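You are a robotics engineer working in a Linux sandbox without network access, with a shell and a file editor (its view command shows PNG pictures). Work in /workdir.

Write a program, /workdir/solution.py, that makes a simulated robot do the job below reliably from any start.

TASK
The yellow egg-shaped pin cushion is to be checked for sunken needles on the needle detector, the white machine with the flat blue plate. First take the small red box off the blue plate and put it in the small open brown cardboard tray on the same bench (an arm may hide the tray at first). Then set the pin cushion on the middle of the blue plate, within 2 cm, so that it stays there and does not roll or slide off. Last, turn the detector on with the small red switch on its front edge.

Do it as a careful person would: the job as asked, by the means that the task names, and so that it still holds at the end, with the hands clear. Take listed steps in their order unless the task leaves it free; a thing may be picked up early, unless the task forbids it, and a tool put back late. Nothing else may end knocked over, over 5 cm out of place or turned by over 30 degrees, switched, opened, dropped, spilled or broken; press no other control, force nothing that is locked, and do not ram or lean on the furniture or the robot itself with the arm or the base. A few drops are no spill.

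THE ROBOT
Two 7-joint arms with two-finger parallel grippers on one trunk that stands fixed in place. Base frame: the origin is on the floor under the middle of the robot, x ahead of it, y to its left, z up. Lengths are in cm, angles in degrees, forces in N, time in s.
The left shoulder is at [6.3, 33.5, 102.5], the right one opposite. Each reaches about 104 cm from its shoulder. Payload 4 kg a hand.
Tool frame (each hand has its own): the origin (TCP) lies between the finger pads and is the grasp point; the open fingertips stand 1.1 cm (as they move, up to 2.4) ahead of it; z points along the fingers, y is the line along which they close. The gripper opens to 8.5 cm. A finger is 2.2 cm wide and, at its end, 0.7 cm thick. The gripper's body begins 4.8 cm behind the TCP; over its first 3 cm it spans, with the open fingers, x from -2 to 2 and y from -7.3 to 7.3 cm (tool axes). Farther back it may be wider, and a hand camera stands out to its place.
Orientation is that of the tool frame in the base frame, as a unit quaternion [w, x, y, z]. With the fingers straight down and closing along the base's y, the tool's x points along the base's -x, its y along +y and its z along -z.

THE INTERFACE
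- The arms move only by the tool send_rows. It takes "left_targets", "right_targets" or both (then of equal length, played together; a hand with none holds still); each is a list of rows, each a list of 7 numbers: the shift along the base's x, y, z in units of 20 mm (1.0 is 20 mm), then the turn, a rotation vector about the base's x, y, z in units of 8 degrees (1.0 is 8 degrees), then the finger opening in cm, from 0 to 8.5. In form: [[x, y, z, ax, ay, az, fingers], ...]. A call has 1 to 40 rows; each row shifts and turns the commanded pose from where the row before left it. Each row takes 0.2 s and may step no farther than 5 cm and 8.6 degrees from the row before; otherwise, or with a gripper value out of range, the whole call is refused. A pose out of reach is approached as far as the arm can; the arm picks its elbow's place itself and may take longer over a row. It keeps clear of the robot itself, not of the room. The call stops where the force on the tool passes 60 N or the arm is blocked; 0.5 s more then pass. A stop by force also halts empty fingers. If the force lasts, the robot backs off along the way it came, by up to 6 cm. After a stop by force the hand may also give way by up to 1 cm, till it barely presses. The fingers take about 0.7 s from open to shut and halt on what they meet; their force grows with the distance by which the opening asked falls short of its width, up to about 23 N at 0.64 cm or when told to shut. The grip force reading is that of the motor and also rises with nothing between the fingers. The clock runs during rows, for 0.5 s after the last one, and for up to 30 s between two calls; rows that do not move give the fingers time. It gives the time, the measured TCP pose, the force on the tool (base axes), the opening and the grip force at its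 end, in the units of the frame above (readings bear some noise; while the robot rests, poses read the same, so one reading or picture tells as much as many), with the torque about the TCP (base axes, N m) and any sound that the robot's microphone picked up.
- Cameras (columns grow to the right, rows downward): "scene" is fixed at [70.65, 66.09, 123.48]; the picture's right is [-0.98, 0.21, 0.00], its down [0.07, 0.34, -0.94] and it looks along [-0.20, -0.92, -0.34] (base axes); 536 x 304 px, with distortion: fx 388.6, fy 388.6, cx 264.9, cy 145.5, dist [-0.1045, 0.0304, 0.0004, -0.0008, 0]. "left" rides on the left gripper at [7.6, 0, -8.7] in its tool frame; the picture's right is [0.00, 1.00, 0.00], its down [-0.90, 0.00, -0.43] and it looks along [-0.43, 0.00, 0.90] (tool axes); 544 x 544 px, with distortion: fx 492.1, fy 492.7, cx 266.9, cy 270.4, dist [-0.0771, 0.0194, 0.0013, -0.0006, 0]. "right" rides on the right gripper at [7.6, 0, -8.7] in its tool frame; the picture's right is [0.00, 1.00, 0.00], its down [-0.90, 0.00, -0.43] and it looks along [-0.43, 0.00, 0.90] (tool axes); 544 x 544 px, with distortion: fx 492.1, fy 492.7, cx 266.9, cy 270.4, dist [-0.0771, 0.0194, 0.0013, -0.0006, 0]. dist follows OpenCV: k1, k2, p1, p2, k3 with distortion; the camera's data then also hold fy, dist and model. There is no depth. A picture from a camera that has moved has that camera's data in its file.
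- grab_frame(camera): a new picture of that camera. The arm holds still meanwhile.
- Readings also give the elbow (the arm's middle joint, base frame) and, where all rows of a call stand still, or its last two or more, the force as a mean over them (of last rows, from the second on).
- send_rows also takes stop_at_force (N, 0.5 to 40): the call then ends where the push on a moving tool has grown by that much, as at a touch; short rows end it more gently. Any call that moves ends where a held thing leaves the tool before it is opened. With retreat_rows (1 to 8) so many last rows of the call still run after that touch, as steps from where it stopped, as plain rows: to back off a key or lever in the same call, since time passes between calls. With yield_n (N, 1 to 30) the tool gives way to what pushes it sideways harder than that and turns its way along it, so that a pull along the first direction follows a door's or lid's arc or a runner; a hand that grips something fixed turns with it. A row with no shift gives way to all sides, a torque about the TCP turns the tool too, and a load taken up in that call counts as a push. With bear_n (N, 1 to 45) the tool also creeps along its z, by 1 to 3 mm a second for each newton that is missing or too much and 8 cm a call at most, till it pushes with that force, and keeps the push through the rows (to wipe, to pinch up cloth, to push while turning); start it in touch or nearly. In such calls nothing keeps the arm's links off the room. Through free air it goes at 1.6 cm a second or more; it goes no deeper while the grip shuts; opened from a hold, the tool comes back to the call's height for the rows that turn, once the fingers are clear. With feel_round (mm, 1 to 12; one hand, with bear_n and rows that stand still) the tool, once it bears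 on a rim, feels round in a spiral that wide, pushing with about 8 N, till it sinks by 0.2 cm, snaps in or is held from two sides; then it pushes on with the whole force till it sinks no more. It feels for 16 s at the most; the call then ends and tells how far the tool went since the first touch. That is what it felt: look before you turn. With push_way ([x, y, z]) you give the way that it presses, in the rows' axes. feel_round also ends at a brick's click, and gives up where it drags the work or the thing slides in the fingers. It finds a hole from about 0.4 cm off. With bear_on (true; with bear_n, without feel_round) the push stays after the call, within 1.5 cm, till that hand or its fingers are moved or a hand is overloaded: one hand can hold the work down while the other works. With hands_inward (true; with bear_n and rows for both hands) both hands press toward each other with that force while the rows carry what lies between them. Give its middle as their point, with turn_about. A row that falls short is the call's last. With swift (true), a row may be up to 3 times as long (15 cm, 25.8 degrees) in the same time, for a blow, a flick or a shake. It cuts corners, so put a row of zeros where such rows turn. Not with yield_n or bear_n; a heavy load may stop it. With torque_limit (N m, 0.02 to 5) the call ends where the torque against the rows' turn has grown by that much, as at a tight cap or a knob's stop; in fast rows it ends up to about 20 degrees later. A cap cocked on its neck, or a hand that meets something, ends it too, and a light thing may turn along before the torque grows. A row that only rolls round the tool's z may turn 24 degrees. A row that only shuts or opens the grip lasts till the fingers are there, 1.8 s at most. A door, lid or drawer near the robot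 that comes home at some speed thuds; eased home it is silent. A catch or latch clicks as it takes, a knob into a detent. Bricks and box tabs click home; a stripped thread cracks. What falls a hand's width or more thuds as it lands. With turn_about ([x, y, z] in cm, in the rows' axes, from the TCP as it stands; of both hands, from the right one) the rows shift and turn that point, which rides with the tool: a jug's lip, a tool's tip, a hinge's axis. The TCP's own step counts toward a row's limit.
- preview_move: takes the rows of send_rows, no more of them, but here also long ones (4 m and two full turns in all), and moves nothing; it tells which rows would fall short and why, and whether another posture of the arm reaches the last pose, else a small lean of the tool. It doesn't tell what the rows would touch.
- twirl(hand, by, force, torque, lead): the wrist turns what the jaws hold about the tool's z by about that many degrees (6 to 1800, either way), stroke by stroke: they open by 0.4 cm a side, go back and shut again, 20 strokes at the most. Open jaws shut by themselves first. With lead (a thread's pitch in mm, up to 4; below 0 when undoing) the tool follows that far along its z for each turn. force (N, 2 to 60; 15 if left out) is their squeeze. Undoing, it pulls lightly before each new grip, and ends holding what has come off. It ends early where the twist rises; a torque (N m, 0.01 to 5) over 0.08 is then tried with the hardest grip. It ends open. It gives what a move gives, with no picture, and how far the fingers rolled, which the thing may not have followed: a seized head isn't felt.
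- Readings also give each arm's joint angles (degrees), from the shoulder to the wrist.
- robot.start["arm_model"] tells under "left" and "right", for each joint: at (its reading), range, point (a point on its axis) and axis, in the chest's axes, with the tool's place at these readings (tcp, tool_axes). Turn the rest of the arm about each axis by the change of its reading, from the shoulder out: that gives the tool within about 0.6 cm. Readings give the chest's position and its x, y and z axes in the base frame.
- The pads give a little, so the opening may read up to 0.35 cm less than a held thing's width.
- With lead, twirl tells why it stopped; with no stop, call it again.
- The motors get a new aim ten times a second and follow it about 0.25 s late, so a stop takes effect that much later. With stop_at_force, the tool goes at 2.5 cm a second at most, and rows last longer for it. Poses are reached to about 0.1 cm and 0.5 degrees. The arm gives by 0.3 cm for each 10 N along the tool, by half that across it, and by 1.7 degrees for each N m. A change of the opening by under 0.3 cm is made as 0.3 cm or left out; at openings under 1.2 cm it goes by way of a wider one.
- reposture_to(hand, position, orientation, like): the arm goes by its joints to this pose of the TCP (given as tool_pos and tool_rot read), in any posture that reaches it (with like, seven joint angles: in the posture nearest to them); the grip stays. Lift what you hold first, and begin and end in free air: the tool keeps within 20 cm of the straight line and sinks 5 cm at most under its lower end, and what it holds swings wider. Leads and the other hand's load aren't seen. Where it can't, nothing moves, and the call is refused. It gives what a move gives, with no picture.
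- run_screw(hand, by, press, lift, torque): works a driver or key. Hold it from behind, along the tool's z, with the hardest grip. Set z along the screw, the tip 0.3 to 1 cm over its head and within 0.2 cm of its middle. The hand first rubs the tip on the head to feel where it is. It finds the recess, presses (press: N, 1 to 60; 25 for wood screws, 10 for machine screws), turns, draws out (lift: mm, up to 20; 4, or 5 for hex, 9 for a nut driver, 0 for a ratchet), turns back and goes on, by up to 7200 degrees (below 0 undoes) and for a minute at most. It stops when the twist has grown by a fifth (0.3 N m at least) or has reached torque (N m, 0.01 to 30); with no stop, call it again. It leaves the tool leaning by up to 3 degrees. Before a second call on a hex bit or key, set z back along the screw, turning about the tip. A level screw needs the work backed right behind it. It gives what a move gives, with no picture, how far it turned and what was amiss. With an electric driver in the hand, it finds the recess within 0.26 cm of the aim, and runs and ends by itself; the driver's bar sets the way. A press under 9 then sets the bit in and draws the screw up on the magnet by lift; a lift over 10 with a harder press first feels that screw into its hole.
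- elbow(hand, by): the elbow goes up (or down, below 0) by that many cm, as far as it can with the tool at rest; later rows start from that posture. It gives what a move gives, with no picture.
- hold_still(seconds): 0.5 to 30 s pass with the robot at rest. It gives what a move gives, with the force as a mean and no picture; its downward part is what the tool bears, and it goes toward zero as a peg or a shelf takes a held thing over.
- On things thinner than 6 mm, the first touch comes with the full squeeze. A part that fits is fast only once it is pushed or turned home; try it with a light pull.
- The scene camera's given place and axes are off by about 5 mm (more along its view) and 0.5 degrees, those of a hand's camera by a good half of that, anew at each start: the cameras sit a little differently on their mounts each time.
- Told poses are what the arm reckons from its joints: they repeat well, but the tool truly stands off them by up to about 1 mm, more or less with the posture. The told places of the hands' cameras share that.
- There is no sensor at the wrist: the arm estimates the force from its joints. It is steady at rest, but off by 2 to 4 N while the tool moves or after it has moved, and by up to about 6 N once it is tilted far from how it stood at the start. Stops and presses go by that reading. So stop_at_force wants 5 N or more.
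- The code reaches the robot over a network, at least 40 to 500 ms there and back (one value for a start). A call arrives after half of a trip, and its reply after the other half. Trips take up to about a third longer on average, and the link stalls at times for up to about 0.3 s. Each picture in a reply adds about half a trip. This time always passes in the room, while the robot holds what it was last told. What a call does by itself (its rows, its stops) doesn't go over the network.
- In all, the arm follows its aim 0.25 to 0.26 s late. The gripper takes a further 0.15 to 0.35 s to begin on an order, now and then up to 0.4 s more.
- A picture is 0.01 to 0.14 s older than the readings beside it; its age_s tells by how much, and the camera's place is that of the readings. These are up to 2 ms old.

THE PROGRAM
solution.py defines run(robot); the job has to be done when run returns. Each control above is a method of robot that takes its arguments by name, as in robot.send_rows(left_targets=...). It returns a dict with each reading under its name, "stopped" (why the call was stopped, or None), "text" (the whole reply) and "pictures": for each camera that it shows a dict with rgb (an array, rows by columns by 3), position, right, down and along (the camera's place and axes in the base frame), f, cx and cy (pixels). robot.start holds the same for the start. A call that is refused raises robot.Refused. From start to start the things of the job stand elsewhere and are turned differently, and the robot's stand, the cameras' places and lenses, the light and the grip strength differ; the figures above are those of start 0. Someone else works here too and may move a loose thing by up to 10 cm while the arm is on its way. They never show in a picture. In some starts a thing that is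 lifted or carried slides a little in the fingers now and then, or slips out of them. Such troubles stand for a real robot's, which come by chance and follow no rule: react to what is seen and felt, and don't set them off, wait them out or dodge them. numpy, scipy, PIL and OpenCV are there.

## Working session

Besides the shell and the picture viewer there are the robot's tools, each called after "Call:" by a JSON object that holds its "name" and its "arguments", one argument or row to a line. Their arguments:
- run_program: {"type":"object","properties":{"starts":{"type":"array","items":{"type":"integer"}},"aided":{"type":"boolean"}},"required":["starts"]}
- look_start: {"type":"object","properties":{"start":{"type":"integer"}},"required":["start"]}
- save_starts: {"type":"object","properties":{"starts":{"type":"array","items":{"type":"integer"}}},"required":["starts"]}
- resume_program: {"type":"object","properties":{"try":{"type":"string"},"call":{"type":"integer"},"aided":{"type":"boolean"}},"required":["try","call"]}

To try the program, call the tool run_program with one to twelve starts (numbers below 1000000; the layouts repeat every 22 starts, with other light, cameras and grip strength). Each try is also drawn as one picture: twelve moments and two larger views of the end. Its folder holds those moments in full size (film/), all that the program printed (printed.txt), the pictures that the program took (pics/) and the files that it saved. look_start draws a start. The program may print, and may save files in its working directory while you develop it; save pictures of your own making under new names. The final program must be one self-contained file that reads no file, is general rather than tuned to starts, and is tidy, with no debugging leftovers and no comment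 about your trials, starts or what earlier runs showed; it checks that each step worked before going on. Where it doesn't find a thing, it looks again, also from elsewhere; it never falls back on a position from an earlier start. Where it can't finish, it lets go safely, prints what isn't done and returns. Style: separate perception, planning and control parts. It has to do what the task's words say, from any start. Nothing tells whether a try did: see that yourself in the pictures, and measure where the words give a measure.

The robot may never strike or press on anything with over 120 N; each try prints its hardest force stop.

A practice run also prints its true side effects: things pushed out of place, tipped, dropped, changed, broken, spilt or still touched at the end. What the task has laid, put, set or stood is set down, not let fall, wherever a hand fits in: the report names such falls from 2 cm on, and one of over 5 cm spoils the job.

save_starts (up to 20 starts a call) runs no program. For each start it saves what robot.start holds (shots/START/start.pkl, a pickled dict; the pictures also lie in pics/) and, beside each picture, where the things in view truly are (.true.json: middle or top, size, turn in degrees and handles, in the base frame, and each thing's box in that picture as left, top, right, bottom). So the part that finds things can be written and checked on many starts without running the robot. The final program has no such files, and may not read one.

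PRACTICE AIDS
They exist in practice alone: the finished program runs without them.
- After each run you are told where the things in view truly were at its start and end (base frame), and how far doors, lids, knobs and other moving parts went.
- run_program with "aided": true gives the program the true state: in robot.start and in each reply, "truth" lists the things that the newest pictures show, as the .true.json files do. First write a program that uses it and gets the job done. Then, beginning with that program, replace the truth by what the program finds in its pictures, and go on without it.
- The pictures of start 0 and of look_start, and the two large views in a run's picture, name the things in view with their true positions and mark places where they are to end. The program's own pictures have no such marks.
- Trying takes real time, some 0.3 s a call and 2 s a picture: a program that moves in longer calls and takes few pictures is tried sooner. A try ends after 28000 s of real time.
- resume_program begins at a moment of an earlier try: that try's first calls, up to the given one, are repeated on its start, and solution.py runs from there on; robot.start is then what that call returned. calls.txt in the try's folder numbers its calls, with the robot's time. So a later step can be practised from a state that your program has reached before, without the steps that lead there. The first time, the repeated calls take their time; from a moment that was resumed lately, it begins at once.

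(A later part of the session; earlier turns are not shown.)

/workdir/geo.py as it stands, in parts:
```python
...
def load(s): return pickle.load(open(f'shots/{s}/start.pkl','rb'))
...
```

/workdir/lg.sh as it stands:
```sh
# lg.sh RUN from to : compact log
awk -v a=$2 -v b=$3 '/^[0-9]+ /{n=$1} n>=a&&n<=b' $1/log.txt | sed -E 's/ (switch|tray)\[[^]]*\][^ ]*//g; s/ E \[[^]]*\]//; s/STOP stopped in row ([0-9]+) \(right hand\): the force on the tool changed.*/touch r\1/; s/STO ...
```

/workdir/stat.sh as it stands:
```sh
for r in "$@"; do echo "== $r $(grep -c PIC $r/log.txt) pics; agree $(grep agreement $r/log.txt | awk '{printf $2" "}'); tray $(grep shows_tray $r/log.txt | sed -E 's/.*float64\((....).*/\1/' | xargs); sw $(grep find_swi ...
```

Call:
{"name": "run_program", "arguments": {
  "starts": [9,10,11,22,23,24,25,26,30,31],
  "aided": true
}}

```text
start 9: the program ran to its end; ended at 206 s after 69 calls; force stops 0; side effects: none; picture: runs/010_start9/film.png
truly, at the start (base frame, cm): hook box middle [73.5, -45.0, 84.1], turned -90.0 degrees; bits tray top [61.5, -8.5, 78.5], turned -101.0 degrees; pin cushion middle [52.2, -23.6, 80.7], turned 91.0 degrees; needle detector plate top [73.5, -45.0, 83.0], turned -90.0 degrees; needle detector power switch middle [54.9, -55.0, 80.1], turned to -0.0 degrees (shut 0.0, open 50.0); jacket on a hanger middle [22.6, -77.1, 109.1], turned -92.0 degrees; jacket on a hanger middle [14.6, -77.2, 109.1], turned -89.0 degrees; work ticket middle [51.5, -33.0, 78.1], its own corners [[49.5, -29.2, 78.0], [48.5, -36.1, 78.0], [53.5, -36.8, 78.0], [54.5, -29.9, 78.0]], 100% lying open; skirt on a hanger middle [8.6, -77.1, 112.9], turned -90.0 degrees; empty spool middle [56.0, 8.0, 79.2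], turned -90.0 degrees; shirt button middle [54.3, 15.8, 78.5], turned -43.0 degrees; bits tray middle [61.5, -8.5, 80.5], turned -101.0 degrees; bagged skirt middle [64.0, -74.0, 79.6], turned -87.0 degrees; shirt button middle [54.3, 19.0, 78.5], turned -86.0 degrees; blazer button middle [57.7, 15.8, 78.5], turned -60.0 degrees; skirt on a hanger middle [2.7, -77.0, 112.9], turned -88.0 degrees
truly, at the end (base frame, cm): hook box middle [61.6, -8.6, 79.4], turned -102.0 degrees; bits tray top [61.5, -8.5, 78.5], turned -101.0 degrees; pin cushion middle [73.5, -45.0, 85.7], turned 82.0 degrees; needle detector plate top [73.5, -45.0, 83.0], turned -90.0 degrees; needle detector power switch middle [54.9, -55.0, 81.5], turned to 48.9 degrees (shut 0.0, open 50.0); needle detector middle [78.5, -45.0, 84.2], turned -90.0 degrees; sixth row fourth notion drawer middle [98.7, -38.7, 117.0], slid to 0.0 (shut 0.0, open 12.8); sixth row fifth notion drawer middle [98.7, -52.5, 117.0], slid to 0.0 (shut 0.0, open 12.8); fifth row fourth notion drawer middle [98.7, -38.7, 126.3], slid to 0.0 (shut 0.0, open 12.8); fifth row fifth notion drawer middle [98.7, -52.5, 126.3], slid to 0.0 (shut 0.0, open 12.8); sixth row third notion drawer middle [98.7, -24.9, 117.0], slid to 0.0 (shut 0.0, open 12.8); work ticket middle [51.5, -33.0, 78.1], its own corners [[49.5, -29.2, 78.0], [48.5, -36.1, 78.0], [53.5, -36.8, 78.0], [54.5, -29.9, 78.0]], 100% lying open; sixth row sixth notion drawer middle [98.7, -66.3, 117.0], slid to 0.0 (shut 0.0, open 12.8); take-up turntable middle [78.5, -16.0, 83.9], turned to 0.0 degrees (shut 0.0, open 360.0); ribbon winder zero key middle [70.7, -16.0, 81.0], slid to -0.0 (shut 0.0, open 0.4); fifth row third notion drawer middle [98.7, -24.9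, 126.3], slid to 0.0 (shut 0.0, open 12.8)
truly, parts that move: needle detector power switch turns from 0 (shut) to 50 (open) degrees: -0 at the start, -0 to 48.9 on the way, 48.9 at the end; ribbon winder zero key slides from 0 (shut) to 4 (open) mm: -0 at the start, -0 to -0 on the way, -0 at the end; take-up turntable turns from 0 (shut) to 360 (open) degrees: 0 at the start, 0 to 0 on the way, 0 at the end; sixth row fourth notion drawer slides from 0 (shut) to 128 (open) mm: 0 at the start, 0 to 0 on the way, 0 at the end; sixth row fifth notion drawer slides from 0 (shut) to 128 (open) mm: 0 at the start, 0 to 0 on the way, 0 at the end; sixth row third notion drawer slides from 0 (shut) to 128 (open) mm: 0 at the start, 0 to 0 on the way, 0 at the end; ribbon winder crank turns from 0 (shut) to 360 (open) degrees: 0 at the start, 0 to 0 on the way, 0 at the end; fifth row fourth notion drawer slides from 0 (shut) to 128 (open) mm: 0 at the start, 0 to 0 on the way, 0 at the end

start 10: the program ran to its end; ended at 179 s after 68 calls; force stops 0; side effects: none; picture: runs/010_start10/film.png
truly, at the start (base frame, cm): hook box middle [73.5, -35.0, 84.1], turned -90.0 degrees; pin cushion middle [54.6, -14.8, 80.7], turned 81.0 degrees; needle detector plate top [73.5, -35.0, 83.0], turned -90.0 degrees; jacket on a hanger middle [14.6, -67.3, 109.1], turned -89.0 degrees; jacket on a hanger middle [22.7, -66.9, 109.1], turned -92.0 degrees; skirt on a hanger middle [8.6, -67.1, 112.9], turned -90.0 degrees; skirt on a hanger middle [2.7, -67.0, 112.9], turned -88.0 degrees; skirt on a hanger middle [-2.6, -67.1, 112.9], turned -90.0 degrees; work ticket middle [51.5, -23.0, 78.1], its own corners [[49.5, -19.2, 78.0], [48.5,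 -26.1, 78.0], [53.5, -26.8, 78.0], [54.5, -19.9, 78.0]], 100% lying open; shirt button middle [54.3, 32.2, 78.5], turned -4.0 degrees; shirt button middle [54.3, 29.0, 78.5], turned -86.0 degrees; shirt button middle [54.3, 25.8, 78.5], turned -43.0 degrees; button dish middle [56.0, 29.0, 78.6], turned -90.0 degrees
truly, at the end (base frame, cm): hook box middle [55.1, 5.7, 79.4], turned 4.0 degrees; pin cushion middle [73.4, -34.9, 85.7], turned 88.0 degrees; needle detector plate top [73.5, -35.0, 83.0], turned -90.0 degrees; needle detector power switch middle [54.9, -45.0, 81.5], turned to 48.3 degrees (shut 0.0, open 50.0); needle detector middle [78.5, -35.0, 84.2], turned -90.0 degrees; sixth row fourth notion drawer middle [98.7, -28.7, 117.0], slid to 0.0 (shut 0.0, open 12.8); sixth row fifth notion drawer middle [98.7, -42.5, 117.0], slid to 0.0 (shut 0.0, open 12.8); fifth row fourth notion drawer middle [98.7, -28.7, 126.3], slid to 0.0 (shut 0.0, open 12.8); fifth row fifth notion drawer middle [98.7, -42.5, 126.3], slid to 0.0 (shut 0.0, open 12.8); sixth row third notion drawer middle [98.7, -14.9, 117.0], slid to 0.0 (shut 0.0, open 12.8); work ticket middle [51.5, -23.0, 78.1], its own corners [[49.5, -19.2, 78.0], [48.5, -26.1, 78.0], [53.5, -26.8, 78.0], [54.5, -19.9, 78.0]], 100% lying open; sixth row sixth notion drawer middle [98.7, -56.3, 117.0], slid to 0.0 (shut 0.0, open 12.8); take-up turntable middle [78.5, -6.0, 83.9], turned to 0.0 degrees (shut 0.0, open 360.0); ribbon winder zero key middle [70.7, -6.0, 81.0], slid to -0.0 (shut 0.0, open 0.4); fifth row third notion drawer middle [98.7, -14.9, 126.3], slid to 0.0 (shut 0.0, open 12.8); fifth row sixth notion drawer middle [98.7, -56.3, 126.3], slid to 0.0 (shut 0.0, open 12.8)
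truly, parts that move: needle detector power switch turns from 0 (shut) to 50 (open) degrees: -0 at the start, -0 to 48.3 on the way, 48.3 at the end; ribbon winder zero key slides from 0 (shut) to 4 (open) mm: -0 at the start, -0 to -0 on the way, -0 at the end; take-up turntable turns from 0 (shut) to 360 (open) degrees: 0 at the start, 0 to 0 on the way, 0 at the end; sixth row fourth notion drawer slides from 0 (shut) to 128 (open) mm: 0 at the start, 0 to 0 on the way, 0 at the end; sixth row fifth notion drawer slides from 0 (shut) to 128 (open) mm: 0 at the start, 0 to 0 on the way, 0 at the end; sixth row third notion drawer slides from 0 (shut) to 128 (open) mm: 0 at the start, 0 to 0 on the way, 0 at the end; ribbon winder crank turns from 0 (shut) to 360 (open) degrees: 0 at the start, 0 to 0 on the way, 0 at the end; fifth row fourth notion drawer slides from 0 (shut) to 128 (open) mm: 0 at the start, 0 to 0 on the way, 0 at the end

start 11: the program ran to its end; ended at 196 s after 70 calls; force stops 0; side effects: none; picture: runs/010_start11/film.png
truly, at the start (base frame, cm): hook box middle [73.5, -40.0, 84.1], turned -90.0 degrees; bits tray top [58.0, -2.0, 78.5], turned -90.0 degrees; pin cushion middle [51.9, -18.4, 80.7], turned -44.0 degrees; needle detector plate top [73.5, -40.0, 83.0], turned -90.0 degrees; needle detector power switch middle [54.9, -50.0, 80.1], turned to -0.0 degrees (shut 0.0, open 50.0); bits tray middle [58.0, -2.0, 80.5], turned -90.0 degrees; jacket on a hanger middle [22.6, -72.1, 109.1], turned -92.0 degrees; ribbon winder zero key middle [70.7, -11.0, 81.0], slid to -0.0 (shut 0.0, open 0.4); ribbon winder crank middle [81.8, -2.0, 90.5], turned to 0.0 degrees (shut 0.0, open 360.0); empty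 spool middle [56.0, 13.0, 79.2], turned -90.0 degrees; take-up turntable middle [78.5, -11.0, 83.9], turned to 0.0 degrees (shut 0.0, open 360.0); jacket on a hanger middle [14.6, -72.2, 109.1], turned -89.0 degrees; ribbon winder middle [78.5, -2.0, 82.7], turned -90.0 degrees; work ticket middle [51.5, -28.0, 78.1], its own corners [[49.5, -24.2, 78.0], [48.5, -31.1, 78.0], [53.5, -31.8, 78.0], [54.5, -24.9, 78.0]], 100% lying open; skirt on a hanger middle [8.6, -72.1, 112.9], turned -90.0 degrees; button dish middle [56.0, 24.0, 78.6], turned -90.0 degrees
truly, at the end (base frame, cm): hook box middle [58.0, -1.6, 79.4], turned -90.0 degrees; bits tray top [58.0, -2.0, 78.5], turned -90.0 degrees; pin cushion middle [73.5, -39.8, 85.7], turned -89.0 degrees; needle detector plate top [73.5, -40.0, 83.0], turned -90.0 degrees; needle detector power switch middle [54.9, -50.0, 81.5], turned to 48.8 degrees (shut 0.0, open 50.0); needle detector middle [78.5, -40.0, 84.2], turned -90.0 degrees; sixth row fourth notion drawer middle [98.7, -33.7, 117.0], slid to 0.0 (shut 0.0, open 12.8); sixth row fifth notion drawer middle [98.7, -47.5, 117.0], slid to 0.0 (shut 0.0, open 12.8); fifth row fourth notion drawer middle [98.7, -33.7, 126.3], slid to 0.0 (shut 0.0, open 12.8); fifth row fifth notion drawer middle [98.7, -47.5, 126.3], slid to 0.0 (shut 0.0, open 12.8); sixth row third notion drawer middle [98.7, -19.9, 117.0], slid to 0.0 (shut 0.0, open 12.8); work ticket middle [51.5, -28.0, 78.1], its own corners [[49.5, -24.2, 78.0], [48.5, -31.1, 78.0], [53.5, -31.8, 78.0], [54.5, -24.9, 78.0]], 100% lying open; sixth row sixth notion drawer middle [98.7, -61.3, 117.0], slid to 0.0 (shut 0.0, open 12.8); take-up turntable middle [78.5, -11.0, 83.9], turned to 0.0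 degrees (shut 0.0, open 360.0); ribbon winder zero key middle [70.7, -11.0, 81.0], slid to -0.0 (shut 0.0, open 0.4); fifth row third notion drawer middle [98.7, -19.9, 126.3], slid to 0.0 (shut 0.0, open 12.8)
truly, parts that move: needle detector power switch turns from 0 (shut) to 50 (open) degrees: -0 at the start, -0 to 48.8 on the way, 48.8 at the end; ribbon winder zero key slides from 0 (shut) to 4 (open) mm: -0 at the start, -0 to -0 on the way, -0 at the end; ribbon winder crank turns from 0 (shut) to 360 (open) degrees: 0 at the start, 0 to 0 on the way, 0 at the end; take-up turntable turns from 0 (shut) to 360 (open) degrees: 0 at the start, 0 to 0 on the way, 0 at the end; sixth row fourth notion drawer slides from 0 (shut) to 128 (open) mm: 0 at the start, 0 to 0 on the way, 0 at the end; sixth row fifth notion drawer slides from 0 (shut) to 128 (open) mm: 0 at the start, 0 to 0 on the way, 0 at the end; sixth row third notion drawer slides from 0 (shut) to 128 (open) mm: 0 at the start, 0 to 0 on the way, 0 at the end; fifth row fourth notion drawer slides from 0 (shut) to 128 (open) mm: 0 at the start, 0 to 0 on the way, 0 at the end

start 22: the program ran to its end; ended at 87 s after 29 calls; force stops 0; side effects: none; picture: runs/010_start22/film.png
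truly, at the start (base frame, cm): hook box middle [73.5, -40.0, 84.1], turned -90.0 degrees; bits tray top [56.3, -0.6, 78.5], turned -170.0 degrees; pin cushion middle [61.9, -15.9, 80.7], turned 5.0 degrees; needle detector plate top [73.5, -40.0, 83.0], turned -90.0 degrees; needle detector power switch middle [54.9, -50.0, 80.1], turned to -0.0 degrees (shut 0.0, open 50.0); bits tray middle [56.3, -0.6, 80.5], turned -170.0 degrees; ribbon winder zero key middle [70.7, -11.0, 81.0], slid to -0.0 (shut 0.0, open 0.4); ribbon winder crank middle [81.8, -2.0, 90.5], turned to 0.0 degrees (shut 0.0, open 360.0); empty spool middle [56.0, 13.0, 79.2], turned -90.0 degrees; jacket on a hanger middle [22.6, -72.1, 109.1], turned -92.0 degrees; work ticket middle [51.5, -28.0, 78.1], its own corners [[49.5, -24.2, 78.0], [48.5, -31.1, 78.0], [53.5, -31.8, 78.0], [54.5, -24.9, 78.0]], 100% lying open; take-up turntable middle [78.5, -11.0, 83.9], turned to 0.0 degrees (shut 0.0, open 360.0); ribbon winder middle [78.5, -2.0, 82.7], turned -90.0 degrees; bagged skirt middle [64.0, -69.0, 79.6], turned -87.0 degrees; shirt button middle [54.3, 20.8, 78.5], turned -43.0 degrees; blazer button middle [57.7, 20.8, 78.5], turned -60.0 degrees
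truly, at the end (base frame, cm): hook box middle [55.9, -0.7, 79.4], turned -168.0 degrees; bits tray top [56.3, -0.6, 78.5], turned -170.0 degrees; pin cushion middle [61.9, -15.9, 80.7], turned 5.0 degrees; bits tray middle [56.3, -0.6, 80.5], turned -170.0 degrees; empty spool middle [56.0, 13.0, 79.2], turned -90.0 degrees; ribbon winder zero key middle [70.7, -11.0, 81.0], slid to -0.0 (shut 0.0, open 0.4); shirt button middle [54.3, 20.8, 78.5], turned -43.0 degrees; blazer button middle [57.7, 20.8, 78.5], turned -60.0 degrees; ribbon winder middle [78.5, -2.0, 82.7], turned -90.0 degrees; ribbon winder crank middle [81.8, -2.0, 90.5], turned to 0.0 degrees (shut 0.0, open 360.0); take-up turntable middle [78.5, -11.0, 83.9], turned to 0.0 degrees (shut 0.0, open 360.0); shirt button middle [54.3, 24.0, 78.5], turned -86.0 degrees; blazer button middle [57.7, 24.0, 78.5], turned -27.0 degrees; button dish middle [56.0, 24.0, 78.6], turned -90.0 degrees; work ticket middle [51.5, -28.0, 78.1], its own corners [[49.5, -24.2, 78.0], [48.5, -31.1, 78.0], [53.5, -31.8, 78.0], [54.5, -24.9, 78.0]], 100% lying open
truly, parts that move: needle detector power switch turns from 0 (shut) to 50 (open) degrees: -0 at the start, -0 to -0 on the way, -0 at the end; ribbon winder zero key slides from 0 (shut) to 4 (open) mm: -0 at the start, -0 to -0 on the way, -0 at the end; ribbon winder crank turns from 0 (shut) to 360 (open) degrees: 0 at the start, 0 to 0 on the way, 0 at the end; take-up turntable turns from 0 (shut) to 360 (open) degrees: 0 at the start, 0 to 0 on the way, 0 at the end; sixth row fourth notion drawer slides from 0 (shut) to 128 (open) mm: 0 at the start, 0 to 0 on the way, 0 at the end; sixth row fifth notion drawer slides from 0 (shut) to 128 (open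) mm: 0 at the start, 0 to 0 on the way, 0 at the end; sixth row third notion drawer slides from 0 (shut) to 128 (open) mm: 0 at the start, 0 to 0 on the way, 0 at the end; fifth row fourth notion drawer slides from 0 (shut) to 128 (open) mm: 0 at the start, 0 to 0 on the way, 0 at the end
Stopped: the tray was lost from sight. Not done: put the red box in the tray; set the pin cushion on the middle of the plate; turn the detector on; make sure that the pin cushion has stayed in place.

start 23: the program ran to its end; ended at 190 s after 70 calls; force stops 0; side effects: none; picture: runs/010_start23/film.png
truly, at the start (base frame, cm): hook box middle [73.5, -40.0, 84.1], turned -90.0 degrees; bits tray top [60.8, -1.1, 78.5], turned -83.0 degrees; pin cushion middle [55.5, -17.6, 80.7], turned 84.0 degrees; needle detector plate top [73.5, -40.0, 83.0], turned -90.0 degrees; needle detector power switch middle [54.9, -50.0, 80.1], turned to -0.0 degrees (shut 0.0, open 50.0); jacket on a hanger middle [22.7, -72.1, 109.1], turned -92.0 degrees; jacket on a hanger middle [14.6, -72.2, 109.1], turned -89.0 degrees; skirt on a hanger middle [8.6, -72.1, 112.9], turned -90.0 degrees; empty spool middle [56.0, 13.0, 79.2], turned -90.0 degrees; bits tray middle [60.8, -1.1, 80.5], turned -83.0 degrees; skirt on a hanger middle [2.7, -72.0, 112.9], turned -88.0 degrees; shirt button middle [54.3, 20.8, 78.5], turned -43.0 degrees; blazer button middle [57.7, 20.8, 78.5], turned -60.0 degrees; shirt button middle [54.3, 24.0, 78.5], turned -86.0 degrees; button dish middle [56.0, 24.0, 78.6], turned -90.0 degrees; work ticket middle [51.5, -28.0, 78.1], its own corners [[49.5, -24.2, 78.0], [48.5, -31.1, 78.0], [53.5, -31.8, 78.0], [54.5, -24.9, 78.0]],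 100% lying open
truly, at the end (base frame, cm): hook box middle [60.9, -0.9, 79.4], turned -84.0 degrees; bits tray top [60.8, -1.1, 78.5], turned -83.0 degrees; pin cushion middle [73.5, -39.9, 85.7], turned 85.0 degrees; needle detector plate top [73.5, -40.0, 83.0], turned -90.0 degrees; needle detector power switch middle [54.9, -50.0, 81.5], turned to 49.7 degrees (shut 0.0, open 50.0); needle detector middle [78.5, -40.0, 84.2], turned -90.0 degrees; sixth row fourth notion drawer middle [98.7, -33.7, 117.0], slid to 0.0 (shut 0.0, open 12.8); sixth row fifth notion drawer middle [98.7, -47.5, 117.0], slid to 0.0 (shut 0.0, open 12.8); fifth row fourth notion drawer middle [98.7, -33.7, 126.3], slid to 0.0 (shut 0.0, open 12.8); fifth row fifth notion drawer middle [98.7, -47.5, 126.3], slid to 0.0 (shut 0.0, open 12.8); sixth row third notion drawer middle [98.7, -19.9, 117.0], slid to 0.0 (shut 0.0, open 12.8); work ticket middle [51.5, -28.0, 78.1], its own corners [[49.5, -24.2, 78.0], [48.5, -31.1, 78.0], [53.5, -31.8, 78.0], [54.5, -24.9, 78.0]], 100% lying open; sixth row sixth notion drawer middle [98.7, -61.3, 117.0], slid to 0.0 (shut 0.0, open 12.8); take-up turntable middle [78.5, -11.0, 83.9], turned to 0.0 degrees (shut 0.0, open 360.0); ribbon winder zero key middle [70.7, -11.0, 81.0], slid to -0.0 (shut 0.0, open 0.4); fifth row third notion drawer middle [98.7, -19.9, 126.3], slid to 0.0 (shut 0.0, open 12.8)
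truly, parts that move: needle detector power switch turns from 0 (shut) to 50 (open) degrees: -0 at the start, -0 to 49.7 on the way, 49.7 at the end; ribbon winder zero key slides from 0 (shut) to 4 (open) mm: -0 at the start, -0 to -0 on the way, -0 at the end; take-up turntable turns from 0 (shut) to 360 (open) degrees: 0 at the start, 0 to 0 on the way, 0 at the end; sixth row fourth notion drawer slides from 0 (shut) to 128 (open) mm: 0 at the start, 0 to 0 on the way, 0 at the end; sixth row fifth notion drawer slides from 0 (shut) to 128 (open) mm: 0 at the start, 0 to 0 on the way, 0 at the end; sixth row third notion drawer slides from 0 (shut) to 128 (open) mm: 0 at the start, 0 to 0 on the way, 0 at the end; ribbon winder crank turns from 0 (shut) to 360 (open) degrees: 0 at the start, 0 to 0 on the way, 0 at the end; fifth row fourth notion drawer slides from 0 (shut) to 128 (open) mm: 0 at the start, 0 to 0 on the way, 0 at the end

start 24: the program ran to its end; ended at 233 s after 83 calls; force stops 0; side effects: none; picture: runs/010_start24/film.png
truly, at the start (base frame, cm): hook box middle [78.5, -40.0, 84.1], turned -90.0 degrees; bits tray top [63.9, -0.5, 78.5], turned -3.0 degrees; pin cushion middle [58.9, -17.7, 80.7], turned 102.0 degrees; needle detector plate top [78.5, -40.0, 83.0], turned -90.0 degrees; needle detector power switch middle [59.9, -50.0, 80.1], turned to -0.0 degrees (shut 0.0, open 50.0); jacket on a hanger middle [27.7, -72.1, 109.1], turned -92.0 degrees; jacket on a hanger middle [19.6, -72.2, 109.1], turned -89.0 degrees; bits tray middle [63.9, -0.5, 80.5], turned -3.0 degrees; empty spool middle [61.0, 13.0, 79.2], turned -90.0 degrees; skirt on a hanger middle [13.6, -72.1, 112.9], turned -90.0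 degrees; skirt on a hanger middle [7.7, -72.0, 112.9], turned -88.0 degrees; shirt button middle [59.3, 20.8, 78.5], turned -43.0 degrees; shirt button middle [59.3, 24.0, 78.5], turned -86.0 degrees; blazer button middle [62.7, 20.8, 78.5], turned -60.0 degrees; skirt on a hanger middle [2.4, -72.1, 112.9], turned -90.0 degrees; button dish middle [61.0, 24.0, 78.6], turned -90.0 degrees
truly, at the end (base frame, cm): hook box middle [64.2, -0.9, 79.4], turned -4.0 degrees; bits tray top [63.9, -0.5, 78.5], turned -3.0 degrees; pin cushion middle [78.4, -39.8, 85.7], turned 86.0 degrees; needle detector plate top [78.5, -40.0, 83.0], turned -90.0 degrees; needle detector power switch middle [59.9, -50.0, 81.5], turned to 49.3 degrees (shut 0.0, open 50.0); needle detector middle [83.5, -40.0, 84.2], turned -90.0 degrees; sixth row fourth notion drawer middle [103.7, -33.7, 117.0], slid to 0.0 (shut 0.0, open 12.8); sixth row fifth notion drawer middle [103.7, -47.5, 117.0], slid to 0.0 (shut 0.0, open 12.8); fifth row fourth notion drawer middle [103.7, -33.7, 126.3], slid to 0.0 (shut 0.0, open 12.8); fifth row fifth notion drawer middle [103.7, -47.5, 126.3], slid to 0.0 (shut 0.0, open 12.8); sixth row third notion drawer middle [103.7, -19.9, 117.0], slid to 0.0 (shut 0.0, open 12.8); sixth row sixth notion drawer middle [103.7, -61.3, 117.0], slid to 0.0 (shut 0.0, open 12.8); work ticket middle [56.5, -28.0, 78.1], its own corners [[54.5, -24.2, 78.0], [53.5, -31.1, 78.0], [58.5, -31.8, 78.0], [59.5, -24.9, 78.0]], 100% lying open; take-up turntable middle [83.5, -11.0, 83.9], turned to 0.0 degrees (shut 0.0, open 360.0); ribbon winder zero key middle [75.7, -11.0, 81.0], slid to -0.0 (shut 0.0, open 0.4); fifth row third notion drawer middle [103.7, -19.9,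 126.3], slid to 0.0 (shut 0.0, open 12.8)
truly, parts that move: needle detector power switch turns from 0 (shut) to 50 (open) degrees: -0 at the start, -0 to 49.3 on the way, 49.3 at the end; ribbon winder zero key slides from 0 (shut) to 4 (open) mm: -0 at the start, -0 to -0 on the way, -0 at the end; take-up turntable turns from 0 (shut) to 360 (open) degrees: 0 at the start, 0 to 0 on the way, 0 at the end; sixth row fourth notion drawer slides from 0 (shut) to 128 (open) mm: 0 at the start, 0 to 0 on the way, 0 at the end; sixth row fifth notion drawer slides from 0 (shut) to 128 (open) mm: 0 at the start, 0 to 0 on the way, 0 at the end; sixth row third notion drawer slides from 0 (shut) to 128 (open) mm: 0 at the start, 0 to 0 on the way, 0 at the end; ribbon winder crank turns from 0 (shut) to 360 (open) degrees: 0 at the start, 0 to 0 on the way, 0 at the end; fifth row fourth notion drawer slides from 0 (shut) to 128 (open) mm: 0 at the start, 0 to 0 on the way, 0 at the end
The box is no longer between the fingers.

start 25: the program ran to its end; ended at 198 s after 69 calls; force stops 0; side effects: none; picture: runs/010_start25/film.png
truly, at the start (base frame, cm): hook box middle [73.5, -40.0, 84.1], turned -90.0 degrees; bits tray top [58.0, -2.0, 78.5], turned -90.0 degrees; pin cushion middle [51.2, -19.3, 80.7], turned 81.0 degrees; needle detector plate top [73.5, -40.0, 83.0], turned -90.0 degrees; needle detector power switch middle [54.9, -50.0, 80.1], turned to -0.0 degrees (shut 0.0, open 50.0); bits tray middle [58.0, -2.0, 80.5], turned -90.0 degrees; jacket on a hanger middle [22.6, -72.1, 109.1], turned -92.0 degrees; ribbon winder zero key middle [70.7, -11.0, 81.0], slid to -0.0 (shut 0.0, open 0.4); ribbon winder crank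 middle [81.8, -2.0, 90.5], turned to 0.0 degrees (shut 0.0, open 360.0); empty spool middle [56.0, 13.0, 79.2], turned -90.0 degrees; take-up turntable middle [78.5, -11.0, 83.9], turned to 0.0 degrees (shut 0.0, open 360.0); ribbon winder middle [78.5, -2.0, 82.7], turned -90.0 degrees; jacket on a hanger middle [14.6, -72.2, 109.1], turned -89.0 degrees; shirt button middle [54.3, 20.8, 78.5], turned -43.0 degrees; blazer button middle [57.7, 20.8, 78.5], turned -60.0 degrees; work ticket middle [51.5, -28.0, 78.1], its own corners [[49.5, -24.2, 78.0], [48.5, -31.1, 78.0], [53.5, -31.8, 78.0], [54.5, -24.9, 78.0]], 100% lying open
truly, at the end (base frame, cm): hook box middle [57.8, -2.0, 79.4], turned -90.0 degrees; bits tray top [58.0, -2.0, 78.5], turned -90.0 degrees; pin cushion middle [73.6, -40.0, 85.7], turned 87.0 degrees; needle detector plate top [73.5, -40.0, 83.0], turned -90.0 degrees; needle detector power switch middle [54.9, -50.0, 81.5], turned to 49.2 degrees (shut 0.0, open 50.0); needle detector middle [78.5, -40.0, 84.2], turned -90.0 degrees; sixth row fourth notion drawer middle [98.7, -33.7, 117.0], slid to 0.0 (shut 0.0, open 12.8); sixth row fifth notion drawer middle [98.7, -47.5, 117.0], slid to 0.0 (shut 0.0, open 12.8); fifth row fourth notion drawer middle [98.7, -33.7, 126.3], slid to 0.0 (shut 0.0, open 12.8); fifth row fifth notion drawer middle [98.7, -47.5, 126.3], slid to 0.0 (shut 0.0, open 12.8); sixth row third notion drawer middle [98.7, -19.9, 117.0], slid to 0.0 (shut 0.0, open 12.8); work ticket middle [51.5, -28.0, 78.1], its own corners [[49.5, -24.2, 78.0], [48.5, -31.1, 78.0], [53.5, -31.8, 78.0], [54.5, -24.9, 78.0]], 100% lying open; sixth row sixth notion drawer middle [98.7, -61.3, 117.0], slid to 0.0 (shut 0.0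, open 12.8); take-up turntable middle [78.5, -11.0, 83.9], turned to 0.0 degrees (shut 0.0, open 360.0); ribbon winder zero key middle [70.7, -11.0, 81.0], slid to -0.0 (shut 0.0, open 0.4); fifth row third notion drawer middle [98.7, -19.9, 126.3], slid to 0.0 (shut 0.0, open 12.8)
truly, parts that move: needle detector power switch turns from 0 (shut) to 50 (open) degrees: -0 at the start, -0 to 49.2 on the way, 49.2 at the end; ribbon winder zero key slides from 0 (shut) to 4 (open) mm: -0 at the start, -0 to -0 on the way, -0 at the end; ribbon winder crank turns from 0 (shut) to 360 (open) degrees: 0 at the start, 0 to 0 on the way, 0 at the end; take-up turntable turns from 0 (shut) to 360 (open) degrees: 0 at the start, 0 to 0 on the way, 0 at the end; sixth row fourth notion drawer slides from 0 (shut) to 128 (open) mm: 0 at the start, 0 to 0 on the way, 0 at the end; sixth row fifth notion drawer slides from 0 (shut) to 128 (open) mm: 0 at the start, 0 to 0 on the way, 0 at the end; sixth row third notion drawer slides from 0 (shut) to 128 (open) mm: 0 at the start, 0 to 0 on the way, 0 at the end; fifth row fourth notion drawer slides from 0 (shut) to 128 (open) mm: 0 at the start, 0 to 0 on the way, 0 at the end

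start 26: the program ran to its end; ended at 276 s after 105 calls; force stops 0; side effects: none; picture: runs/010_start26/film.png
truly, at the start (base frame, cm): hook box middle [73.5, -40.0, 84.1], turned -90.0 degrees; bits tray top [58.0, -2.0, 78.5], turned -90.0 degrees; pin cushion middle [63.9, -17.6, 80.7], turned -12.0 degrees; needle detector plate top [73.5, -40.0, 83.0], turned -90.0 degrees; needle detector power switch middle [54.9, -50.0, 80.1], turned to -0.0 degrees (shut 0.0, open 50.0); jacket on a hanger middle [22.7, -72.1, 109.1], turned -92.0 degrees; bits tray middle [58.0, -2.0, 80.5], turned -90.0 degrees; empty spool middle [56.0, 13.0, 79.2], turned -90.0 degrees; jacket on a hanger middle [14.6, -72.2, 109.1], turned -89.0 degrees; shirt button middle [54.3, 20.8, 78.5], turned -43.0 degrees; work ticket middle [51.5, -28.0, 78.1], its own corners [[49.5, -24.2, 78.0], [48.5, -31.1, 78.0], [53.5, -31.8, 78.0], [54.5, -24.9, 78.0]], 100% lying open; blazer button middle [57.7, 20.8, 78.5], turned -60.0 degrees; shirt button middle [54.3, 24.0, 78.5], turned -86.0 degrees; skirt on a hanger middle [8.6, -72.1, 112.9], turned -90.0 degrees; button dish middle [56.0, 24.0, 78.6], turned -90.0 degrees; ribbon winder zero key middle [70.7, -11.0, 81.0], slid to -0.0 (shut 0.0, open 0.4)
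truly, at the end (base frame, cm): hook box middle [57.8, -1.9, 79.4], turned -90.0 degrees; bits tray top [58.0, -2.0, 78.5], turned -90.0 degrees; pin cushion middle [73.4, -40.2, 85.7], turned -92.0 degrees; needle detector plate top [73.5, -40.0, 83.0], turned -90.0 degrees; needle detector power switch middle [54.9, -50.0, 81.5], turned to 48.5 degrees (shut 0.0, open 50.0); needle detector middle [78.5, -40.0, 84.2], turned -90.0 degrees; sixth row fourth notion drawer middle [98.7, -33.7, 117.0], slid to 0.0 (shut 0.0, open 12.8); sixth row fifth notion drawer middle [98.7, -47.5, 117.0], slid to 0.0 (shut 0.0, open 12.8); fifth row fourth notion drawer middle [98.7, -33.7, 126.3], slid to 0.0 (shut 0.0, open 12.8); fifth row fifth notion drawer middle [98.7, -47.5, 126.3], slid to 0.0 (shut 0.0, open 12.8); work ticket middle [51.5, -28.0, 78.1], its own corners [[49.5, -24.2, 78.0], [48.5, -31.1, 78.0], [53.5, -31.8, 78.0], [54.5, -24.9, 78.0]], 100% lying open; sixth row third notion drawer middle [98.7, -19.9, 117.0], slid to 0.0 (shut 0.0, open 12.8); sixth row sixth notion drawer middle [98.7, -61.3, 117.0], slid to 0.0 (shut 0.0, open 12.8); take-up turntable middle [78.5, -11.0, 83.9], turned to 0.0 degrees (shut 0.0, open 360.0); ribbon winder zero key middle [70.7, -11.0, 81.0], slid to -0.0 (shut 0.0, open 0.4); fifth row third notion drawer middle [98.7, -19.9, 126.3], slid to 0.0 (shut 0.0, open 12.8)
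truly, parts that move: needle detector power switch turns from 0 (shut) to 50 (open) degrees: -0 at the start, -0 to 48.5 on the way, 48.5 at the end; ribbon winder zero key slides from 0 (shut) to 4 (open) mm: -0 at the start, -0 to -0 on the way, -0 at the end; take-up turntable turns from 0 (shut) to 360 (open) degrees: 0 at the start, 0 to 0 on the way, 0 at the end; sixth row fourth notion drawer slides from 0 (shut) to 128 (open) mm: 0 at the start, 0 to 0 on the way, 0 at the end; sixth row fifth notion drawer slides from 0 (shut) to 128 (open) mm: 0 at the start, 0 to 0 on the way, 0 at the end; sixth row third notion drawer slides from 0 (shut) to 128 (open) mm: 0 at the start, 0 to 0 on the way, 0 at the end; fifth row fourth notion drawer slides from 0 (shut) to 128 (open) mm: 0 at the start, 0 to 0 on the way, 0 at the end; ribbon winder crank turns from 0 (shut) to 360 (open) degrees: 0 at the start, 0 to 0 on the way, 0 at the end
The box is no longer between the fingers.
The box slipped out of the fingers.
The box slipped out of the fingers.

start 30: the program ran to its end; ended at 191 s after 72 calls; force stops 0; side effects: none; picture: runs/010_start30/film.png
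truly, at the start (base frame, cm): hook box middle [78.5, -45.0, 84.1], turned -90.0 degrees; bits tray top [65.8, -6.6, 78.5], turned -95.0 degrees; pin cushion middle [68.2, -25.3, 80.7], turned -92.0 degrees; needle detector plate top [78.5, -45.0, 83.0], turned -90.0 degrees; needle detector power switch middle [59.9, -55.0, 80.1], turned to -0.0 degrees (shut 0.0, open 50.0); jacket on a hanger middle [27.6, -77.1, 109.1], turned -92.0 degrees; jacket on a hanger middle [19.6, -77.2, 109.1], turned -89.0 degrees; bits tray middle [65.8, -6.6, 80.5], turned -95.0 degrees; empty spool middle [61.0, 8.0, 79.2], turned -90.0 degrees; skirt on a hanger middle [13.6, -77.1, 112.9], turned -90.0 degrees; shirt button middle [59.3, 15.8, 78.5], turned -43.0 degrees; work ticket middle [56.5, -33.0, 78.1], its own corners [[54.5, -29.2, 78.0], [53.5, -36.1, 78.0], [58.5, -36.8, 78.0], [59.5, -29.9, 78.0]], 100% lying open; skirt on a hanger middle [7.7, -77.0, 112.9], turned -88.0 degrees; blazer button middle [62.7, 15.8, 78.5], turned -60.0 degrees; shirt button middle [59.3, 19.0, 78.5], turned -86.0 degrees; ribbon winder zero key middle [75.7, -16.0, 81.0], slid to -0.0 (shut 0.0, open 0.4)
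truly, at the end (base frame, cm): hook box middle [65.8, -6.7, 79.4], turned -96.0 degrees; bits tray top [65.8, -6.6, 78.5], turned -95.0 degrees; pin cushion middle [78.5, -45.1, 85.7], turned -98.0 degrees; needle detector plate top [78.5, -45.0, 83.0], turned -90.0 degrees; needle detector power switch middle [59.9, -55.0, 81.5], turned to 49.0 degrees (shut 0.0, open 50.0); needle detector middle [83.5, -45.0, 84.2], turned -90.0 degrees; sixth row fourth notion drawer middle [103.7, -38.7, 117.0], slid to 0.0 (shut 0.0, open 12.8); sixth row fifth notion drawer middle [103.7, -52.5, 117.0], slid to 0.0 (shut 0.0, open 12.8); fifth row fourth notion drawer middle [103.7, -38.7, 126.3], slid to 0.0 (shut 0.0, open 12.8); fifth row fifth notion drawer middle [103.7, -52.5, 126.3], slid to 0.0 (shut 0.0, open 12.8); sixth row third notion drawer middle [103.7, -24.9, 117.0], slid to 0.0 (shut 0.0, open 12.8); work ticket middle [56.5, -33.0, 78.1], its own corners [[54.5, -29.2, 78.0], [53.5, -36.1, 78.0], [58.5, -36.8, 78.0], [59.5, -29.9, 78.0]], 100% lying open; sixth row sixth notion drawer middle [103.7, -66.3, 117.0], slid to 0.0 (shut 0.0, open 12.8); take-up turntable middle [83.5, -16.0, 83.9], turned to 0.0 degrees (shut 0.0, open 360.0); ribbon winder zero key middle [75.7, -16.0, 81.0], slid to -0.0 (shut 0.0, open 0.4); fifth row third notion drawer middle [103.7, -24.9, 126.3], slid to 0.0 (shut 0.0, open 12.8)
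truly, parts that move: needle detector power switch turns from 0 (shut) to 50 (open) degrees: -0 at the start, -0 to 49 on the way, 49 at the end; ribbon winder zero key slides from 0 (shut) to 4 (open) mm: -0 at the start, -0 to -0 on the way, -0 at the end; take-up turntable turns from 0 (shut) to 360 (open) degrees: 0 at the start, 0 to 0 on the way, 0 at the end; sixth row fourth notion drawer slides from 0 (shut) to 128 (open) mm: 0 at the start, 0 to 0 on the way, 0 at the end; sixth row fifth notion drawer slides from 0 (shut) to 128 (open) mm: 0 at the start, 0 to 0 on the way, 0 at the end; sixth row third notion drawer slides from 0 (shut) to 128 (open) mm: 0 at the start, 0 to 0 on the way, 0 at the end; ribbon winder crank turns from 0 (shut) to 360 (open) degrees: 0 at the start, 0 to 0 on the way, 0 at the end; fifth row fourth notion drawer slides from 0 (shut) to 128 (open) mm: 0 at the start, 0 to 0 on the way, 0 at the end

start 31: the program ran to its end; ended at 258 s after 90 calls; force stops 0; side effects: hook box broken; picture: runs/010_start31/film.png
truly, at the start (base frame, cm): hook box middle [73.5, -45.0, 84.1], turned -90.0 degrees; bits tray top [61.5, -8.5, 78.5], turned -101.0 degrees; pin cushion middle [52.2, -23.6, 80.7], turned 91.0 degrees; needle detector plate top [73.5, -45.0, 83.0], turned -90.0 degrees; needle detector power switch middle [54.9, -55.0, 80.1], turned to -0.0 degrees (shut 0.0, open 50.0); bits tray middle [61.5, -8.5, 80.5], turned -101.0 degrees; empty spool middle [56.0, 8.0, 79.2], turned -90.0 degrees; jacket on a hanger middle [22.7, -77.1, 109.1], turned -92.0 degrees; ribbon winder zero key middle [70.7, -16.0, 81.0], slid to -0.0 (shut 0.0, open 0.4); work ticket middle [51.5, -33.0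, 78.1], its own corners [[49.5, -29.2, 78.0], [48.5, -36.1, 78.0], [53.5, -36.8, 78.0], [54.5, -29.9, 78.0]], 100% lying open; blazer button middle [57.7, 15.8, 78.5], turned -60.0 degrees; button dish middle [56.0, 19.0, 78.6], turned -90.0 degrees; ribbon winder crank middle [81.8, -7.0, 90.5], turned to 0.0 degrees (shut 0.0, open 360.0); jacket on a hanger middle [14.6, -77.2, 109.1], turned -89.0 degrees; take-up turntable middle [78.5, -16.0, 83.9], turned to 0.0 degrees (shut 0.0, open 360.0); ribbon winder middle [78.5, -7.0, 82.7], turned -90.0 degrees
truly, at the end (base frame, cm): hook box middle [61.6, -8.6, 79.4], turned -102.0 degrees; bits tray top [61.5, -8.5, 78.5], turned -101.0 degrees; pin cushion middle [73.8, -44.9, 85.7], turned 81.0 degrees; needle detector plate top [73.5, -45.0, 83.0], turned -90.0 degrees; needle detector power switch middle [54.9, -55.0, 81.5], turned to 48.4 degrees (shut 0.0, open 50.0); needle detector middle [78.5, -45.0, 84.2], turned -90.0 degrees; sixth row fourth notion drawer middle [98.7, -38.7, 117.0], slid to 0.0 (shut 0.0, open 12.8); sixth row fifth notion drawer middle [98.7, -52.5, 117.0], slid to 0.0 (shut 0.0, open 12.8); fifth row fourth notion drawer middle [98.7, -38.7, 126.3], slid to 0.0 (shut 0.0, open 12.8); fifth row fifth notion drawer middle [98.7, -52.5, 126.3], slid to 0.0 (shut 0.0, open 12.8); sixth row third notion drawer middle [98.7, -24.9, 117.0], slid to 0.0 (shut 0.0, open 12.8); work ticket middle [51.5, -33.0, 78.1], its own corners [[49.5, -29.2, 78.0], [48.5, -36.1, 78.0], [53.5, -36.8, 78.0], [54.5, -29.9, 78.0]], 100% lying open; sixth row sixth notion drawer middle [98.7, -66.3, 117.0], slid to 0.0 (shut 0.0, open 12.8); take-up turntable middle [78.5, -16.0, 83.9], turned to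 0.0 degrees (shut 0.0, open 360.0); ribbon winder zero key middle [70.7, -16.0, 81.0], slid to -0.0 (shut 0.0, open 0.4); fifth row third notion drawer middle [98.7, -24.9, 126.3], slid to 0.0 (shut 0.0, open 12.8)
truly, parts that move: needle detector power switch turns from 0 (shut) to 50 (open) degrees: -0 at the start, -0 to 48.4 on the way, 48.4 at the end; ribbon winder zero key slides from 0 (shut) to 4 (open) mm: -0 at the start, -0 to -0 on the way, -0 at the end; ribbon winder crank turns from 0 (shut) to 360 (open) degrees: 0 at the start, 0 to 0 on the way, 0 at the end; take-up turntable turns from 0 (shut) to 360 (open) degrees: 0 at the start, 0 to 0 on the way, 0 at the end; sixth row fourth notion drawer slides from 0 (shut) to 128 (open) mm: 0 at the start, 0 to 0 on the way, 0 at the end; sixth row fifth notion drawer slides from 0 (shut) to 128 (open) mm: 0 at the start, 0 to 0 on the way, 0 at the end; sixth row third notion drawer slides from 0 (shut) to 128 (open) mm: 0 at the start, 0 to 0 on the way, 0 at the end; fifth row fourth notion drawer slides from 0 (shut) to 128 (open) mm: 0 at the start, 0 to 0 on the way, 0 at the end
The hand met something on its way down to the box.
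The cushion slipped out of the fingers.
```

```bash
cd /workdir && bash lg.sh runs/010_start31 16 36 | sed -E 's/ cushion\[[^]]*\][^ ]*//' | grep -v "^ cushion"; echo; bash lg.sh runs/010_start22 22 29 | sed -E 's/ cushion\[[^]]*\][^ ]*//'; grep -h "tray B" runs/010_start22/log.txt; bash stat.sh runs/010_*; python3 - <<'E'
import pickle,cv2,numpy as np
ims=[]
for run,idx in ((31,(7,8,10)),(22,(5,9,10))):
    S=pickle.load(open(f'runs/010_start{run}/shots.pkl','rb'))
    for i in idx:
        im=cv2.resize(S[i]['pic']['rgb'][:,:,::-1],(330,330),interpolation=cv2.INTER_AREA).copy();cv2.putText(im,f"s{run} {i}",(3,14),0,.5,(0,255,0),1);ims.append(im)
cv2.imwrite('v/a.png',np.vstack([np.hstack(ims[i:i+3]) for i in range(0,6,3)]))
E
```

```text
16 repo 56.9 [73.01, -44.97, 95.56] F [-1.1, 0.3, 1.4] op 8.51 0.2 
17 PIC7 box[73.5, -45.0, 84.1]-90.0/0
 box B[ 73.42 -44.99 84.16] 90 [6. 4. 2.2] 
 plan_grasp G P[ 73.02 -44.99 85.57] -0 16 op 8.5 w 6.0 firm True 
18 send 58.8 [73.01, -44.97, 95.56] F [-1.2, 0.4, -1.2] op 8.51 0.0 
19 send 64.1 [73.09, -44.97, 86.24] F [-0.2, 0.1, 1.4] op 8.51 0.1 touch r17
The hand met something on its way down to the box.
20 send 66.4 [72.93, -44.99, 95.49] F [-1.1, 0.4, -0.1] op 8.51 0.0 
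21 repo 68.1 [69.69, -44.99, 105.99] F [0.8, 0.1, -1.2] op 8.51 0.1 
22 PIC8 box[75.3, -37.7, 84.1]-89.0/0
 box B[ 75.2 -37.6 84.16] 92 [6. 4. 2.2] 
23 repo 70.6 [71.5, -37.61, 105.94] F [0.7, 1.1, 0.0] op 8.51 0.1 
24 PIC9 box[75.3, -37.7, 84.1]-89.0/0
 box B[ 75.19 -37.61 84.16] 91 [6. 4. 2.2] 
 plan_grasp G P[ 74.79 -37.62 85.57] 1 16 op 8.5 w 6.0 firm True 
25 repo 73.4 [74.78, -37.61, 95.55] F [-0.3, 0.7, 0.7] op 8.51 0.1 
26 PIC10 box[75.3, -37.7, 84.1]-89.0/0
 box B[ 75.18 -37.67 84.16] 91 [6. 4. 2.2] 
 plan_grasp G P[ 74.77 -37.67 85.57] 1 16 op 8.5 w 6.0 firm True 
27 send 75.2 [74.75, -37.73, 95.58] F [0.0, 1.4, 0.8] op 8.51 0.1 
28 send 80.1 [74.82, -37.72, 85.51] F [-1.8, 0.6, 1.9] op 8.51 0.0 
29 PIC11 box[75.3, -37.7, 84.1]-89.0/0
 agreement 0.92 
30 send 83.6 [74.82, -37.7, 85.65] F [-1.0, 0.6, 3.0] op 5.5 16.2 ['heard: crack']
31 send 85.5 [74.81, -37.68, 88.92] F [-0.4, 0.3, -0.8] op 5.5 15.8 
32 send 90.1 [61.1, -8.48, 88.88] F [0.1, 0.0, 0.2] op 5.5 15.5 
33 PIC12 box[61.5, -8.5, 87.3]-102.0/0
 shows_tray True [(0.82)]
34 send 94.1 [61.13, -8.56, 82.59] F [-0.9, 2.4, 0.9] op 5.5 16.2 
35 send 98.1 [61.12, -8.52, 80.96] F [-0.8, 1.4, 0.3] op 5.5 16.2 touch r16
36 send 100.9 [61.14, -8.49, 80.96] F [-0.7, 1.6, 0.3] op 8.48 0.1 

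22 send 67.9 [73.02, -40.0, 88.66] F [1.0, 0.3, -1.5] op 5.92 18.3 
23 send 73.7 [55.85, -0.29, 88.56] F [1.4, 0.9, -1.2] op 5.92 18.6 
24 PIC9 box[55.9, -0.8, 86.7]-168.0/0
 shows_tray False [(0.66)]
Stopped: the tray was lost from sight. Not done: put the red box in the tray; set the pin cushion on the middle of the plate; turn
25 send 77.7 [55.81, -0.35, 82.35] F [1.7, -1.5, 0.4] op 5.92 18.6 
26 send 80.6 [55.8, -0.29, 81.3] F [0.0, 1.1, 0.9] op 5.92 17.9 touch r10
27 send 82.2 [55.81, -0.28, 81.3] F [0.9, 0.9, 0.9] op 5.92 18.2 touch r4
28 send 84.7 [55.8, -0.3, 81.27] F [1.0, 1.1, 0.2] op 8.52 0.1 
29 send 87.0 [55.85, -0.35, 91.28] F [1.2, 0.0, 1.1] op 8.52 0.1 
    tray B[56.92 -2.34 80.57] 15 [17. 13.  5.] 0.6650607883930206
    tray B[55.92 -0.7  80.57] 12 [17. 13.  5.] 0.8693424463272095
== runs/010_start10 22 pics; agree 0.92 0.97 ; tray 0.93; sw False 0.11, 0.96 True 0.09, 1.07 ; left 0 click 1
== runs/010_start11 22 pics; agree 0.94 0.99 ; tray 1.02; sw False 0.14, 1.15 True 0.28, 0.88 ; left 0 click 1
== runs/010_start22 10 pics; agree 0.93 ; tray 0.66; sw  ; left 0 click 0
== runs/010_start23 22 pics; agree 0.94 0.98 ; tray 0.92; sw False 0.06, 1.07 True 0.21, 0.94 ; left 0 click 1
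== runs/010_start24 27 pics; agree 0.00 0.90 0.97 ; tray 0.0); sw False 0.12, 1.00 True 0.15, 1.06 ; left 0 click 1
== runs/010_start25 22 pics; agree 0.92 0.98 ; tray 0.87; sw False 0.07, 1.02 True 0.09, 1.10 ; left 0 click 1
== runs/010_start26 33 pics; agree 0.00 0.93 0.92 0.93 0.97 ; tray 1.13; sw False 0.13, 1.11 True 0.21, 0.95 ; left 1 click 1
== runs/010_start30 22 pics; agree 0.93 0.98 ; tray 0.96; sw False 0.05, 1.00 True 0.11, 1.06 ; left 0 click 1
== runs/010_start31 28 pics; agree 0.92 0.97 0.98 ; tray 0.82; sw False 0.07, 1.04 True 0.16, 1.01 ; left 1 click 1
== runs/010_start9 22 pics; agree 0.93 0.98 ; tray 0.72; sw False 0.12, 1.16 True 0.23, 0.96 ; left 0 click 1Traceback (most recent call last):
  File "<stdin>", line 6, in <module>
IndexError: list index out of range
```

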